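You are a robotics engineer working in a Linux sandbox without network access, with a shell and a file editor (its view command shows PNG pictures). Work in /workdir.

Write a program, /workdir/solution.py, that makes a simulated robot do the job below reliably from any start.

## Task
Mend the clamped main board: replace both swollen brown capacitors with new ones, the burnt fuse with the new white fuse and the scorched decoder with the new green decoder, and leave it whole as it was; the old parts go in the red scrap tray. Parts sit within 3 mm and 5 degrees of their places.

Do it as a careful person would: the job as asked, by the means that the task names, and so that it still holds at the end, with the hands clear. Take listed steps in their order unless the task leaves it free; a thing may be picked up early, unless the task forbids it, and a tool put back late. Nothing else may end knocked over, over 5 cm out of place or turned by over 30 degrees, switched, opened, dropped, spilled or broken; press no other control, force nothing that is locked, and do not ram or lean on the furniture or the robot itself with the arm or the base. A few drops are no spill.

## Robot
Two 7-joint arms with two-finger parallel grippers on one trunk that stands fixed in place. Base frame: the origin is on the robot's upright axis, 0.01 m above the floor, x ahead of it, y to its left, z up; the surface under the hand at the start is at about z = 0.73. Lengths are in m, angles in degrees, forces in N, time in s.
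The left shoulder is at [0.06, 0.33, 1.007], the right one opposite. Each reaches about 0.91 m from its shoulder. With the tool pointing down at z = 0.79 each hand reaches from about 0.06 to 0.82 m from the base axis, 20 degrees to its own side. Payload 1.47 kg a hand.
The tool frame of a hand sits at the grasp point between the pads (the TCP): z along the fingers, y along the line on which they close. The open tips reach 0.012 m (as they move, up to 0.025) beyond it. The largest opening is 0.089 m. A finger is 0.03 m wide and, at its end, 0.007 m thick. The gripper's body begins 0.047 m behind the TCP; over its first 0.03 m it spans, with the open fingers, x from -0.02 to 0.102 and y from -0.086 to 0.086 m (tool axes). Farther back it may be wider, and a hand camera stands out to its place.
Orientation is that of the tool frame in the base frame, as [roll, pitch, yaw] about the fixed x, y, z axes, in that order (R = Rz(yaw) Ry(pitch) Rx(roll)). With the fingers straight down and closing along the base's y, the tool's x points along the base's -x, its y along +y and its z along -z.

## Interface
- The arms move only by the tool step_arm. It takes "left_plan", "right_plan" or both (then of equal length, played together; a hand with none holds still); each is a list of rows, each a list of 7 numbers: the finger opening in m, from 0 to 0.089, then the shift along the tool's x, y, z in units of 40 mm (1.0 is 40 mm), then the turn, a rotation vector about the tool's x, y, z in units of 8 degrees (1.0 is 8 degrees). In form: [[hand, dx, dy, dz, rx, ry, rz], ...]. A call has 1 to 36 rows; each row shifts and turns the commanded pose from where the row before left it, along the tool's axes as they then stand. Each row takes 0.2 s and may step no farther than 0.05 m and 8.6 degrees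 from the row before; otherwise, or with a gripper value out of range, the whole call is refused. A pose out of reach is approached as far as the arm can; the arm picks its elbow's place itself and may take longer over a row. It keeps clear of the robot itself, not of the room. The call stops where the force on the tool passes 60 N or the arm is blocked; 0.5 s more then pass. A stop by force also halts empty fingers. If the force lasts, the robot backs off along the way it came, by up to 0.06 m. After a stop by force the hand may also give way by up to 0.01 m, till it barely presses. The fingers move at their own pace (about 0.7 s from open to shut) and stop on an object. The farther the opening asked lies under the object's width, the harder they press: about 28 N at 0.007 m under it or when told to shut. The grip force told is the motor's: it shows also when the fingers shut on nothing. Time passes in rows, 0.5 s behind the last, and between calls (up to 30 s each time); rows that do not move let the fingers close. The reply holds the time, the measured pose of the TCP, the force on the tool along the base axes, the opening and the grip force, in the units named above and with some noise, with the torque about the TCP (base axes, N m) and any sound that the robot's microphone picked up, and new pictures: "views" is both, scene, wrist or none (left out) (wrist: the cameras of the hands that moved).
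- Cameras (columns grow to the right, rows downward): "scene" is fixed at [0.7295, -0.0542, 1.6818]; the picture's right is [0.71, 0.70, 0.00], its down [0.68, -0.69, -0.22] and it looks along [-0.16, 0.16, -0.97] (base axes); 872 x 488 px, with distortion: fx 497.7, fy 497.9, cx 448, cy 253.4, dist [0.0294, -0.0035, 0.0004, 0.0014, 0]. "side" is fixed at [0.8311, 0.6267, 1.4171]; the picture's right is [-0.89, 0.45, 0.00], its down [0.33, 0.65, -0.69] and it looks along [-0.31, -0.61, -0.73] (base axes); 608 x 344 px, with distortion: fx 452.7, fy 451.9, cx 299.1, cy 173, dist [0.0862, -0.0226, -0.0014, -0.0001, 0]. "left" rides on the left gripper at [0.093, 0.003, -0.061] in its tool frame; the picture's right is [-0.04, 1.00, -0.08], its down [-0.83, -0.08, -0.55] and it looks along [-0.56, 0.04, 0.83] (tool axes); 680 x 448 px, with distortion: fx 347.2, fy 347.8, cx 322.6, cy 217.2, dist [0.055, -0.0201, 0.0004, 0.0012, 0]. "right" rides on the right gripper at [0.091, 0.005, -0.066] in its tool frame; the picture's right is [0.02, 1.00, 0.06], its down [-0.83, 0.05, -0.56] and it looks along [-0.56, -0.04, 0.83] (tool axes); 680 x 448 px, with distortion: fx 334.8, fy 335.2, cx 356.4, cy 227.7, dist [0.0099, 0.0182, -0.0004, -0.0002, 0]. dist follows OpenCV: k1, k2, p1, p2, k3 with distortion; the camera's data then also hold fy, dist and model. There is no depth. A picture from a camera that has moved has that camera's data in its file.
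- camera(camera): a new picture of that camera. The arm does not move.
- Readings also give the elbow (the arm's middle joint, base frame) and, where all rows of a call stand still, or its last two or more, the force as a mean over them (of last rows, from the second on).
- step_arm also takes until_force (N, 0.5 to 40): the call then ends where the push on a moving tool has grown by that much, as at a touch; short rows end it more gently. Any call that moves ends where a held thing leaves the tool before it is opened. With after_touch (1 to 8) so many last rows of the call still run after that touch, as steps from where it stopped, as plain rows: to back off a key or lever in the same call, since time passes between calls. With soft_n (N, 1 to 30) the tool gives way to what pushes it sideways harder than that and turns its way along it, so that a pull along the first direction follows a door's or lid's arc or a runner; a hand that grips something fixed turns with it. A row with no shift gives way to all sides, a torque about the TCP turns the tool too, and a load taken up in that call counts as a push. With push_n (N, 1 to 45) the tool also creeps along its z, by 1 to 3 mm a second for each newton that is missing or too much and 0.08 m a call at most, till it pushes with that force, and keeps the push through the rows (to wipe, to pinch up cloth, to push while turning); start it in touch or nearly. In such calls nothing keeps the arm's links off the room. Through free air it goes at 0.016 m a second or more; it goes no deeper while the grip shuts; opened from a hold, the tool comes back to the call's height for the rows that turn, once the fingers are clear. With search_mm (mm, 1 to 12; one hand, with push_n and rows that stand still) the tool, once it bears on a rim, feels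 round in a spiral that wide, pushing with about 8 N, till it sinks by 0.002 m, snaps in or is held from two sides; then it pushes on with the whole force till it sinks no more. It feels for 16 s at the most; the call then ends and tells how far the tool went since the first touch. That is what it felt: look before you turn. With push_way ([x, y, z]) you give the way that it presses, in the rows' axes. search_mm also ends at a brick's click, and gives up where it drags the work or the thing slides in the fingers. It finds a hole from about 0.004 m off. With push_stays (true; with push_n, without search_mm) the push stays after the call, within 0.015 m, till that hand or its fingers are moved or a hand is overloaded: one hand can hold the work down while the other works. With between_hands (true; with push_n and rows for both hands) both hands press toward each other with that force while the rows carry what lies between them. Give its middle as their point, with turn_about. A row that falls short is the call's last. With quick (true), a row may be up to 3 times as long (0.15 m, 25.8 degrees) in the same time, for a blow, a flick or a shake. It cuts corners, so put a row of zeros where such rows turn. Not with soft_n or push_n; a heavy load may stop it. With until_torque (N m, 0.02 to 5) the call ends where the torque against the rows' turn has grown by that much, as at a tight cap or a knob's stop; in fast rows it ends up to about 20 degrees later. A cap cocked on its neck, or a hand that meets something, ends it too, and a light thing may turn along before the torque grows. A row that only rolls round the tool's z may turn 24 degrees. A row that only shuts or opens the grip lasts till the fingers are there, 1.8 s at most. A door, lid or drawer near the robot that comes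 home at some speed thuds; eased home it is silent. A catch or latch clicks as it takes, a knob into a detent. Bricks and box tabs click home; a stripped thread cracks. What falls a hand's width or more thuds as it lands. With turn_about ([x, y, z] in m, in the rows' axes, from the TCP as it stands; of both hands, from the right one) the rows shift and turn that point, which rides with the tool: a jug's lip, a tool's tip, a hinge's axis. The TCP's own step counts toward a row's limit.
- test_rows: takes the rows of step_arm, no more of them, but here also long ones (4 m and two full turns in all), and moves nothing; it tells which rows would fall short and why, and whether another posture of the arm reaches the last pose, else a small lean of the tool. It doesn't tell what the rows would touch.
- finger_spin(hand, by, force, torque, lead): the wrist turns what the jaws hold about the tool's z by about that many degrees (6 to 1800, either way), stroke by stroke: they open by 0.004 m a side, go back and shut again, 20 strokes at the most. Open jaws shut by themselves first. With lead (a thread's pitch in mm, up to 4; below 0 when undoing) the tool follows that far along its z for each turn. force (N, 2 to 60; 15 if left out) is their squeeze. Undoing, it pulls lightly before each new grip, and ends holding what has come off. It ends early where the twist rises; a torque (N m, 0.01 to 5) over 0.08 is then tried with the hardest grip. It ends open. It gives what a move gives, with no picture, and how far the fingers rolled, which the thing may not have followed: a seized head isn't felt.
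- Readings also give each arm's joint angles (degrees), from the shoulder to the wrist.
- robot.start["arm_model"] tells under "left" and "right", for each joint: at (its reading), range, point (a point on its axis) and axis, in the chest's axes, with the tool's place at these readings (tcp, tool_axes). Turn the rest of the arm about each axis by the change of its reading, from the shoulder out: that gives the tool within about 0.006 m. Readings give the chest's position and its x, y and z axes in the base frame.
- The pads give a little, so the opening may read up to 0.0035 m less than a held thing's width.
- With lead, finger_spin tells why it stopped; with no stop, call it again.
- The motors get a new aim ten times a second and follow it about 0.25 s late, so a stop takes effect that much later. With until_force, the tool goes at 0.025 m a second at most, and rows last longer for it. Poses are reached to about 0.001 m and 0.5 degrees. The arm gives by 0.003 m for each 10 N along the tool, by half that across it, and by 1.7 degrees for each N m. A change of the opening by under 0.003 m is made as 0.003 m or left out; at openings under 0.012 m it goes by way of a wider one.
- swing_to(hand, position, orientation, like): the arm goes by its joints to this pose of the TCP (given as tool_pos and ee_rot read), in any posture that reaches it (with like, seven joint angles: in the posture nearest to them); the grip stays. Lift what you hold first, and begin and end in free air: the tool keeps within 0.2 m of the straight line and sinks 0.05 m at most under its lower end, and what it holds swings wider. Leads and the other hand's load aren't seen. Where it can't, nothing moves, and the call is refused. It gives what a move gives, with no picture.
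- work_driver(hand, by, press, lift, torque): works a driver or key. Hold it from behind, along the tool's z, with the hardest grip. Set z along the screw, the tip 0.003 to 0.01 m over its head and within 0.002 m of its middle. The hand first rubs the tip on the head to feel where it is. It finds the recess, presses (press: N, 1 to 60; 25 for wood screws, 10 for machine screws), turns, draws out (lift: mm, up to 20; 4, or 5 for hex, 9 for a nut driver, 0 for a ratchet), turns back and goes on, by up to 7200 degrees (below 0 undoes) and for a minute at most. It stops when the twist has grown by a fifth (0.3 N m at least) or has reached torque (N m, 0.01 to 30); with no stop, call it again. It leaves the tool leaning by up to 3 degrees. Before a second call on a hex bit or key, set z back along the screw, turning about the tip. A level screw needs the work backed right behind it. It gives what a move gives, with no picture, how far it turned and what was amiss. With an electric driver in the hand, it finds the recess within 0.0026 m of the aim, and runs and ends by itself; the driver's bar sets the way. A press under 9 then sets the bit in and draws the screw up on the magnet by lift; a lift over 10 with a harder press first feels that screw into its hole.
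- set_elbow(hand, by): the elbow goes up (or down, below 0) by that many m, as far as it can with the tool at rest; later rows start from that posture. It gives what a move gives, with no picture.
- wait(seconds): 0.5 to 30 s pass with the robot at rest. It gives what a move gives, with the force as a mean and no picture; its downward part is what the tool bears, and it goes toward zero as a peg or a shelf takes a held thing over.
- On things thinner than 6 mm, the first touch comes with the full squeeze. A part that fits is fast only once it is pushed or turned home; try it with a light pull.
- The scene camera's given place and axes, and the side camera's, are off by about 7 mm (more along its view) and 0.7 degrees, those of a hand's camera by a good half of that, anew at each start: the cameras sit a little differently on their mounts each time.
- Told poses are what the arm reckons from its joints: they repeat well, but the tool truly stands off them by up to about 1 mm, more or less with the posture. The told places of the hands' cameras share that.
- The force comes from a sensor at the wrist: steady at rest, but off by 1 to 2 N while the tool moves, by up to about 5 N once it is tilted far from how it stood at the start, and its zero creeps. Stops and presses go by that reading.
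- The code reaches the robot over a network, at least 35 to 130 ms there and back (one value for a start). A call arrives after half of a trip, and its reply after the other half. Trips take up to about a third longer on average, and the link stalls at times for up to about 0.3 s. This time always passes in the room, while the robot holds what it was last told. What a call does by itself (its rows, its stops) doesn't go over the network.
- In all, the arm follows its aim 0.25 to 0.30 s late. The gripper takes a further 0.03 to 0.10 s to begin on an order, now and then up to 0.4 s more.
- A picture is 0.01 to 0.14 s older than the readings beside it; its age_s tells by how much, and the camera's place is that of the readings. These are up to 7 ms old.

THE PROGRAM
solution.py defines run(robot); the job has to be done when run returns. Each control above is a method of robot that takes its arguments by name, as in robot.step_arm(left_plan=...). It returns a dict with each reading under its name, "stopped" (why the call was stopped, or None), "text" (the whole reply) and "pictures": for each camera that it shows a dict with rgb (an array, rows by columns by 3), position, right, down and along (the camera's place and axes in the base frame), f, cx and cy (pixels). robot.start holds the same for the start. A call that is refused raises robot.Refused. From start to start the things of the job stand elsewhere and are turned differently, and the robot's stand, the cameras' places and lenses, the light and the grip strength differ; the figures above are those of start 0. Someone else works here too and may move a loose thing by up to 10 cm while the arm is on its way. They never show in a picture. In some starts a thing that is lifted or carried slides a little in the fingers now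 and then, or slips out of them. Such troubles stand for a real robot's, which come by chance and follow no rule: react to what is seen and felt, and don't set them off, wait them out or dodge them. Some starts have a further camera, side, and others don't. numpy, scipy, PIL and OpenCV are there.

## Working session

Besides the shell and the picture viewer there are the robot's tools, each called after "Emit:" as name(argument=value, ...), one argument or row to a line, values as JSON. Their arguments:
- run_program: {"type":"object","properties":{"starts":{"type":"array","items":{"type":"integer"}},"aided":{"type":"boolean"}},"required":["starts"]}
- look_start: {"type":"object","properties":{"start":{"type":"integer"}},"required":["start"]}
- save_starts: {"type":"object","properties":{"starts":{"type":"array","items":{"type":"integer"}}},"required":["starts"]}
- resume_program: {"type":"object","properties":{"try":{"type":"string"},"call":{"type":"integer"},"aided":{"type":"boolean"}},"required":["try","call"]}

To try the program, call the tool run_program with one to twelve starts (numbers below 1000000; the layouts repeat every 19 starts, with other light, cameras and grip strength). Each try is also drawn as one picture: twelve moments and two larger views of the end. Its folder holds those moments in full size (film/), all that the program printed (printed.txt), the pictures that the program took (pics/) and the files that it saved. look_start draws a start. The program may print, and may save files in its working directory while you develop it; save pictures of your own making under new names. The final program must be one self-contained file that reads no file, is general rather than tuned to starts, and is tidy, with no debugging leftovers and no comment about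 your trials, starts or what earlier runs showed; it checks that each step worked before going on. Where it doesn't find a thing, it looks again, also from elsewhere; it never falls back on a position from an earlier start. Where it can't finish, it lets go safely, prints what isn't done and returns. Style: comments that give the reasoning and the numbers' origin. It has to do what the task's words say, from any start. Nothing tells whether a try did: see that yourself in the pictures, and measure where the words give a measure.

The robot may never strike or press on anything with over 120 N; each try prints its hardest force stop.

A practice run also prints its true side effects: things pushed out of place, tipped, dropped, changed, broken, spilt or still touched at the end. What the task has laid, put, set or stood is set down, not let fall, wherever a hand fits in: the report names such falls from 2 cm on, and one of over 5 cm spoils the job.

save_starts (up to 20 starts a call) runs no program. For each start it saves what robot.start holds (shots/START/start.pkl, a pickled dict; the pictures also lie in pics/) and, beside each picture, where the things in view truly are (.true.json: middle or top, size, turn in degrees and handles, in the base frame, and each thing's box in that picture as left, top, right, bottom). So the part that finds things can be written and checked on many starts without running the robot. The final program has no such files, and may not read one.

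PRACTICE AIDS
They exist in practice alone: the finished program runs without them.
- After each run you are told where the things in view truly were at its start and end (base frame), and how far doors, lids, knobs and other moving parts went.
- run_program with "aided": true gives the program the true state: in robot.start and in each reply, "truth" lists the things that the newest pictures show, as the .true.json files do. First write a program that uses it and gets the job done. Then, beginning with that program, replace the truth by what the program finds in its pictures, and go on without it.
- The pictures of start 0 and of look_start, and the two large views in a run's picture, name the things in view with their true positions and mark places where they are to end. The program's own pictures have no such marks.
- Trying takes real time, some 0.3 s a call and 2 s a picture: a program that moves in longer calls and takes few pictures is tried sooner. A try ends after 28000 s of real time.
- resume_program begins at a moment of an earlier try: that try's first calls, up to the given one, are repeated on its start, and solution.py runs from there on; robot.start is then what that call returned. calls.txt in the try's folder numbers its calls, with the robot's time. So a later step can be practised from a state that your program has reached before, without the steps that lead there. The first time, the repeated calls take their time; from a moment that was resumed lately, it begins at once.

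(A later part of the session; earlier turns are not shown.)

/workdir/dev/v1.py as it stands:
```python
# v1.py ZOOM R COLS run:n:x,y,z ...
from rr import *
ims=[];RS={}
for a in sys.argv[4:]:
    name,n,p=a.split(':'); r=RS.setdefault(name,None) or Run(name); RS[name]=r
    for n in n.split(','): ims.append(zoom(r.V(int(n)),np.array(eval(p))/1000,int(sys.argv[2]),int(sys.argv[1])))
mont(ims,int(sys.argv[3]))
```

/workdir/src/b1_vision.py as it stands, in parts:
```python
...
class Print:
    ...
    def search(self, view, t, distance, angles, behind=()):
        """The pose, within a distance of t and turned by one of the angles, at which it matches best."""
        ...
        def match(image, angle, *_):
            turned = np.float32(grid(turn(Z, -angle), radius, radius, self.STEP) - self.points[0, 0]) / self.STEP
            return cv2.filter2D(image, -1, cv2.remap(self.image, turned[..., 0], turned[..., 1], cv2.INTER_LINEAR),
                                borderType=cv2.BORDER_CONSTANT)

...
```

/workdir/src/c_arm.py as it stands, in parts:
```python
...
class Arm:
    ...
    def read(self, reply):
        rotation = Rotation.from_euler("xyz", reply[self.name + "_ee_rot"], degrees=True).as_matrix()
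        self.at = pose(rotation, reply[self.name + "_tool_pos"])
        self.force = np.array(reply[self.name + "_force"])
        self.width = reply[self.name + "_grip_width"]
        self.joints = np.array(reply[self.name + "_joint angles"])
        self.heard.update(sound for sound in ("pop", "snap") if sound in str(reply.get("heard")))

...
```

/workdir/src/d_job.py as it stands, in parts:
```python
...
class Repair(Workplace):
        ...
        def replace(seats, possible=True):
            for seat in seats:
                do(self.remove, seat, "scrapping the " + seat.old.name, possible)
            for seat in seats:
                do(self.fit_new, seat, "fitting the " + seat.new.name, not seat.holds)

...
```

View /workdir/pics/m.png

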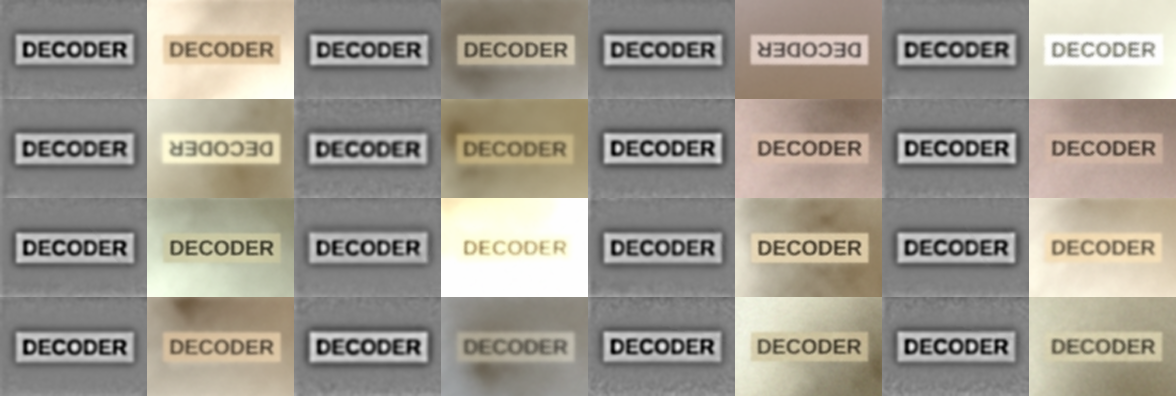

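```bash
cd /workdir && cat > dr <<'E'
# dr RUN PATTERN NTH NFAILS : events from the nth match to the nth following failure
f=runs/$1/log.txt; a=$(grep -n "$2" $f | sed -n "$3p" | cut -d: -f1); b=$(grep -n "FAILED\|END" $f | awk -F: -v a=$a '$1>a{print $1}' | head -$4 | tail -1); ./ev2 $1 $a $b
E
chmod +x dr; ./dr 029_start111 "DROP swollen" 1 2; echo; ./dr 029_start113 "DROP swollen" 1 2; echo;  ./dr 029_start113 "DROP new dec" 1 3; echo; ./dr 029_start114 "DROP new fuse" 1 2; echo; ./dr 029_start112 "DROP scorched" 1 2; echo; ./dr 029_start113 "DROP new fuse" 1 3
```

```text
155:DROP swollen cap [591 -228 891] [-180 -10 25])
159:FAILED in put_down the swollen cap has slipped away
162:>> remove (seat:cap)
@125r @127r 175:found_in -> False
@129r 180:spot_fallen -> ([636 -215 766] [-90 90 0]) [614 -217 766] [-90 90 0]) [539 -43 791] [-150 90 0]))
@132r @134r 204:examine -> [625 -219 766] [-90 10 -88])
@136r 208:FAILED in remove the swollen cap cannot be gripped where it lies

101:DROP swollen cap [691 -12 877] [180 -20 52])
105:FAILED in put_down the swollen cap has slipped away
108:>> remove (seat:cap)
@83l @85l 121:found_in -> False
@88r 127:spot_fallen -> ([718 -0 754] [-100 90 0]) [654 60 779] [-160 90 0]) [702 -5 779] [-110 90 0]))
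@92r @94r 182:examine -> [692 -14 787] [-66 37 27])
@96r 187:>> pick_up (swollen cap [692 -14 787] [-66 37 27]) right Grip([704 -21 804] [-161 -9 8]) 35 c1.8) 0.014)
@100r 199:FAILED in pick_up the right hand missed the swollen cap

1461:DROP decoder [565 -22 903] [-159 12 -7])
1462:753 1230 st R 4  [603 -23 903] F [-0 -0 0] w 19  thud
1465:FAILED in set_in the decoder has slipped away
1468:>> fit_(seat:decoder)
@760r @763r 1482:found_in -> True
@768l @776r 1505:FAILED in fit_the right hand missed the new decoder
1513:>> fit_(seat:decoder)
@789r @792r 1527:found_in -> True
@797l @805r 1550:FAILED in fit_the right hand missed the new decoder

999:DROP fuse [618 129 857] [180 -40 -79])
1003:FAILED in set_in the fuse has slipped away
1006:>> fit_(seat:fuse)
@680l @683l 1020:found_in -> False
@686r 1026:spot_fallen -> ([622 120 764] [0 0 100]))
@689l @691l 1035:examine -> [621 118 764] [-0 -0 100])
1036:FAILED in fit_the new fuse cannot be gripped where it lies

2196:DROP scorched decoder [639 -266 880] [180 20 -98])
2200:FAILED in put_down the scorched decoder has slipped away
2203:>> remove (seat:decoder)
@1274r @1277r 2217:found_in -> False
@1279r 2222:spot_fallen -> ([663 -266 756] [90 0 170]) [652 -262 781] [90 0 50]) [647 -289 756] [90 0 90]))
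@1281r @1283r 2281:examine -> [660 -266 761] [-113 6 -96])
@1285r 2285:FAILED in remove the scorched decoder cannot be gripped where it lies

1119:DROP fuse [596 259 861] [-179 -10 56])
1123:FAILED in put_down the fuse has slipped away
1126:>> fit_(seat:fuse)
@548r 1131:spot_fallen -> ([593 254 747] [0 0 60]) [597 275 747] [0 0 60]) [584 234 747] [0 0 70]))
@552l 1136:spot_loose -> ((1.52 decoder [502 223 740] [90 0 100])) (0.991 new fuse [592 250 747] [0 0 60])))
@554l 1141:examine -> [592 250 747] [-0 -0 56])
@557l 1146:>> pick_up (fuse [592 250 747] [-0 -0 56]) left Grip([583 255 771] [-180 10 -34]) 30 c1.8) 0.014)
@561l 1158:FAILED in pick_up the left hand missed the fuse
1163:>> fit_(seat:fuse)
@572l 1167:spot_loose -> ((1.52 decoder [502 223 740] [90 0 100])) (1.19 new fuse [563 207 747] [0 0 60])))
@574l 1172:examine -> [563 206 742] [-0 -2 60])
1173:FAILED in fit_the new fuse cannot be gripped where it lies
```

```bash
cd /workdir/dev && python v1.py 1 130 4 029_start111:132,134:625,-219,766 029_start114:689,691:621,118,764 029_start112:1281,1283:660,-266,761 029_start113:552:592,250,747 029_start113:572:563,206,742 029_start113:760,763:660,-20,780 029_start113:88,92:700,-10,770
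```

```text
(no output)
```

View /workdir/pics/m.png

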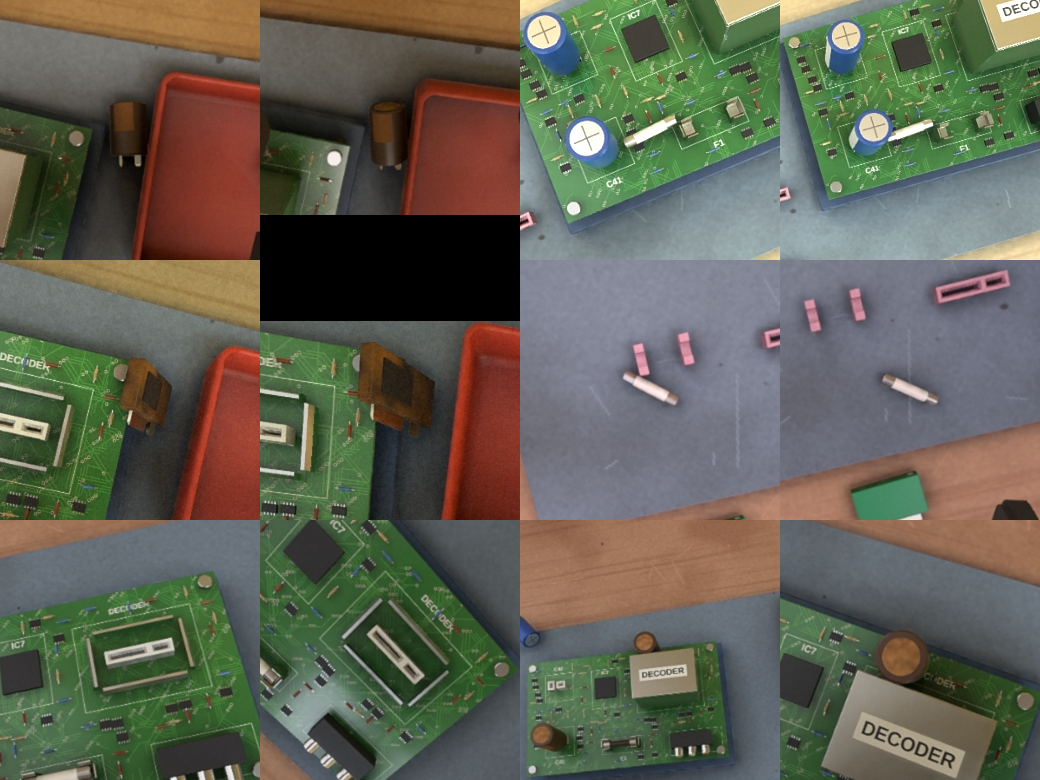

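```bash
cd /workdir && cat > dev/slips.py <<'E'
import glob,re,sys
for f in sorted(glob.glob('/workdir/runs/0*/log.txt')):
    if int(f.split('/')[-2][:3])<int(sys.argv[1]): continue
    L=open(f).read().split('\n')
    for i,l in enumerate(L):
        if 'FAILED' in l and 'slipped' in l and not any('DROP' in x for x in L[i-7:i]):
            mv=[x for x in L[max(0,i-400):i] if re.match(r'\d+ [\d.]+ (st|sw) ',x)]; h=mv[-1].split()[3]; mv=[x for x in mv if x.split()[3]==h]
            w=[float(re.search(r' w ([-\d.]+)',x)[1]) for x in mv]; j=len(mv)-2
            while j>0 and not w[j-1]-w[j]>3.5: j-=1
            P=lambda x:re.search(r'\[(.*?)\]',x)[1]
            print(f.split('/')[-2].replace('_start','_'),i+1,l[12:].replace(' has slipped away','').replace(' the ',' '),'| +%.0fs'%(float(mv[-1].split()[1])-float(mv[j].split()[1])),[round(float(a)-float(b)) for a,b in zip(P(mv[-1]).split(),P(mv[j]).split())],mv[-1].split()[2],'thud' if 'thud' in mv[-1] else '')
E
python dev/slips.py 15
```

```text
020_13 468 press_home new capacitor | +5s [4, -2, -21] st 
020_15 404 press_home new capacitor | +11s [-3, -1, -27] st 
020_15 849 set_aside shield cover | +18s [-208, -146, 124] sw thud
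026_105 474 remove burnt fuse | +5s [0, 0, 11] st 
026_106 664 remove burnt fuse | +4s [0, -1, 44] st 
027_105 1264 put_down shield cover | +18s [-203, -143, 102] sw thud
027_109 568 pick_up new capacitor | +2s [0, -1, 46] st 
028_105 996 set_in new fuse | +74s [3, 10, 3] st 
028_108 531 pick_up new capacitor | +1s [-1, 0, 38] st 
028_108 1480 pick_up shield cover | +2s [-1, -1, 45] st 
029_112 890 hand_over new capacitor | +4s [-25, 2, 97] sw thud
029_112 1011 press_home new capacitor | +11s [1, 0, -24] st 
029_112 1360 pick_up new fuse | +2s [0, 1, 44] st 
029_112 2118 put_down shield cover | +3s [0, 0, 103] st 
029_114 680 press_home new capacitor | +14s [0, 0, -21] st 
```

```bash
cd /workdir && cat > ls2 <<'E'
# ls2 RUN FROM TO : all calls, compact
W=${W:-130} ./lg $1 $2 $3 a | grep -v "measure_held\|register\|measure_loose" | sed -E 's/^[0-9]+:([0-9]+) [0-9.]+ (st )?/\1 /; s/^[0-9]+:# //'
E
chmod +x ls2; a=$(grep -n ">> set_in" runs/029_start114/log.txt | awk -F: '$1<680{a=$1}END{print a}'); ./ls2 029_start114 $a 680 | tail -42;  grep -n "measure_offered\|>> \|FAILED\|sight\|snap\|DROP" runs/029_start112/log.txt | awk -F: '$1>200 && $1<1200' | grep -v let_go | sed -E 's/T\(//g; s/\.0//g; s/new //; s/capacitor/cap/' | cut -c1-110
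```

```text
429 L 12 [621 146.9 817.4] F [-0.9 0.3 0.1] w 20.8 
settle [0.2 -0.3 -0.3] [-0.1 0.2 -0.1]
430 L 7 until_=3 [620.4 147.2 814.6] F [-0.6 0.2 0.7] w 20.8 TOUCH 
431 L 1 [620.4 147.2 814.2] F [-1.5 0.3 2.5] w 20.8 
432 L 1 [620.5 147.2 813.7] F [-2.6 0.8 5.4] w 20.8 
433 L 13 [620.6 147.1 813.6] F [-1.8 0.4 4.6] w 20.8 
434 L 1 [620.5 147.2 813.5] F [-0.9 0.2 5.2] w 20.8 
435 L 1 [620.6 147.1 812.9] F [-2.2 0.5 8] w 20.8 
436 L 1 [620.5 147.3 812.7] F [-1.3 0 8.9] w 20.8 
437 L 1 [620.5 147.3 812.5] F [-2.7 0.3 12.1] w 20.8 
438 L 1 [620.1 147.5 812.5] F [-1.8 0.3 12.9] w 20.8 
439 L 13 [620.2 147.2 812.3] F [-1.8 0.7 13.1] w 20.8 
440 L 1 [620.2 147.2 812.3] F [-2.7 1.1 14.9] w 20.8 
441 L 1 [620.5 147.1 812.1] F [-3.5 1 17.3] w 20.8 
442 L 1 [620.3 147.2 812] F [-1.6 0.1 17.8] w 20.8 
443 L 1 [620.4 146.9 811.7] F [-2.4 0.4 20.2] w 20.8 
444 L 1 [621.1 146.8 811.3] F [-1.3 0.1 21.1] w 20.8 
445 L 13 [621.3 146.8 809.8] F [0.2 -0.5 17.8] w 20.8 
446 L 1 [621.2 146.9 809.8] F [0.5 -1.1 20.6] w 20.8 
447 L 1 [621.2 146.9 809.8] F [-0.1 -0.9 22.1] w 20.8 
448 L 1 [621 146.7 808.5] F [1.4 -1.6 22.6] w 20.8 
449 L 1 [621.2 146.8 807] F [1.3 -1.4 23.2] w 20.8 
450 L 1 [621.1 146.8 806.6] F [0.5 -1.2 23.8] w 20.8 
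451 L 1 [622 146.3 806.7] F [-4.1 1.3 7] w 20.8 
452 L 1 [622.1 146.3 806.7] F [-2.9 0.9 2.5] w 20.8 
453 L 1 [622.1 146.3 806.7] F [-2.9 0.6 2.2] w 20.8 
454 L 1 [621.9 146.3 807.2] F [-0.5 0.2 -0.3] w 20.8 
661:455 camera left
662:456 camera right
sight held T([-1.5 0.1 20.9] [177 -2 58]) off T([0.8 1.1 3.5] [-4 2 1])
457 L 1 [619.2 147.5 809.9] F [-4 0.4 4.3] w 20.8 
458 L 1 [619.1 147.5 809.4] F [-0.8 0.1 0.4] w 34.4 
459 L 3 [619.7 148 837.6] F [-0.5 -0.1 -0.2] w 34.4 
>> press_home (left seat:capacitor)
460 L 1 [619.7 147.9 837.7] F [-0.5 -0.2 -0.1] w 0 
461 L 12 [619.5 148.5 832.4] F [-0.7 0.2 0.2] w 0 
462 L 12 [620.4 148 831.9] F [-0.7 -0.1 0.5] w 0 
463 L 12 [619.5 147.1 832.2] F [-0.4 0.2 0.2] w 0 
464 L 12 [619.3 148.3 832.2] F [-0.5 -0.2 0.1] w 0 
settle [0 0.5 0.4] [-0.1 -0.3 0.2]
465 L 8 until_=3 [619.8 147.7 816.5] F [-0.1 0 0.5] w 0 
FAILED in press_home the capacitor has slipped away
221:# >> remove (seat:cap)
284:# >> fit_(seat:cap)
299:# >> pick_up (cap [648.6 -39.2 763.1] [-90 -80 74]) right Grip([654.8 -30 782.1] [-180 -10 74]) 36.4 c1.8)
314:# >> set_aside (right (. .) .)
336:# >> pick_up (cap [441.9 -49.5 755] [-90 -70 53]) left Grip([457.4 -61.1 772.6] [180 -0 -37]) 21.5 c1.1) 0
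349:# FAILED in pick_up the left hand missed the cap
354:# >> fit_(seat:cap)
365:# >> pick_up (cap [365.1 14.7 755] [90 70 -149]) left Grip([375.1 -1.9 772.6] [180 -0 -59]) 21.5 c1.1) 014
378:# >> hand_over (left seat:cap)
384:# measure_offered [-19.5 0 16.9] [-95 -70 93])
390:# measure_offered [-20.2 0 17.6] [-91 -73 89])
403:# >> set_in (right seat:cap)
407:# DROP cap [559.5 -76.4 907] [-161 -6 38])
411:# FAILED in set_in the cap has slipped away
414:# >> fit_(seat:cap)
444:# >> pick_up (cap [780.2 5.9 755] [-12 -90 -156]) right Grip([772.7 4.3 776.5] [180 -40 12]) 21.5 c1) 014)
458:# >> set_aside (right (. .) .)
481:# >> pick_up (cap [444.5 -62.6 755] [-90 0 -138]) right Grip([431.6 -48.2 772.6] [180 -0 132]) 21.5 c1.8) 
493:# >> hand_over (right seat:cap)
499:# measure_offered [-20 -0.1 17.4] [-172 89 8])
505:# measure_offered [-20.3 -0.1 17.8] [91 79 -90])
516:# >> set_in (left seat:cap)
536:# sight held [-0.7 -0.1 26.3] [172 -5 61]) off [0.2 0.1 14.5] [1 0 0])
573:# sight held [-1.1 -0.1 25.7] [169 -7 60]) off [0.6 1.1 3.1] [-3 2 1])
577:# >> press_home (left seat:cap)
617:# FAILED in fit_the new cap did not snap home
622:# >> fit_(seat:cap)
653:# >> set_in (right seat:cap)
678:# sight held [0.6 -0.2 21.7] [-169 8 59]) off [0.7 1 18.8] [-6 3 2])
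708:# sight held [0.1 -0.2 21.6] [-170 8 59]) off [-0.7 -1.1 2.9] [-1 0 0])
716:# sight held [0.3 -0.2 21.2] [-170 8 58]) off [-0.4 -1 16.1] [-1 0 1])
748:# sight held [0.2 -0.2 21.7] [-169 7 59]) off [-0.7 -1.2 5.2] [-0 1 -1])
756:# sight held [0.1 -0.2 21.3] [-170 7 59]) off [-1.6 -1.3 17.9] [-0 0 -0])
789:# sight held [0.5 -0.2 22.3] [-169 7 59]) off [-0.1 -0.2 3] [1 0 -1])
793:# >> press_home (right seat:cap)
815:551 806.4 st R 8 push_n=36.54292566460733 [638.5 -92.5 839.3] F [-0.8 -1.2 39.4] w 0  snap
826:# >> fit_(seat:cap)
840:# >> pick_up (cap [542.8 -43.7 763.1] [90 -70 -117]) right Grip([536.4 -40.5 782.9] [180 10 -27]) 21.5 c0.
852:# >> set_aside (right (. .) .)
873:# >> pick_up (cap [440.2 -55.9 755] [90 0 -98]) left Grip([459.4 -58.4 772.6] [180 0 -8]) 21.5 c0.8) 014)
887:# >> hand_over (left seat:cap)
890:# FAILED in hand_over the cap has slipped away
893:# >> fit_(seat:cap)
908:# >> pick_up (cap [452 -40.5 755] [-90 10 -69]) left Grip([434 -47.6 772.6] [-180 0 -159]) 21.5 c0.8) 014)
924:# >> hand_over (left seat:cap)
930:# measure_offered [-20.1 0 16.3] [91 -10 -92])
936:# measure_offered [-19.7 -0 16.1] [90 -4 -91])
947:# >> set_in (right seat:cap)
966:# sight held [1.2 -0.4 24] [-180 -2 121]) off [-0.9 0 16.6] [-0 1 -1])
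1000:# sight held [1.3 -0.2 23.9] [179 -0 122]) off [-0.6 0.5 3.6] [-1 -1 -0])
1004:# >> press_home (right seat:cap)
1011:# FAILED in press_home the cap has slipped away
1019:# >> fit_(seat:cap)
1053:# >> pick_up (cap [614.1 -141.4 788.1] [90 -10 89]) right Grip([610.7 -141.4 805.7] [180 0 -1]) 21.5 c0) 
1067:# >> set_aside (right (. .) .)
1089:# >> pick_up (cap [449.3 -50.2 755] [-90 0 -52]) left Grip([434 -62.1 772.6] [-180 -0 -142]) 21.5 c0.8) 0
1103:# >> hand_over (left seat:cap)
1109:# measure_offered [-19.3 0.1 17.6] [92 -10 -92])
1115:# measure_offered [-19.1 0 17.6] [-90 19 89])
1126:# >> set_in (right seat:cap)
1145:# sight held [-1.4 -0.1 24.8] [-180 1 91]) off [-0.4 -1.6 15.2] [0 -1 -1])
1175:# sight held [-1.4 -0.1 24.7] [179 1 91]) off [0.2 0.3 3.3] [-1 -0 0])
1179:# >> press_home (right seat:cap)
```

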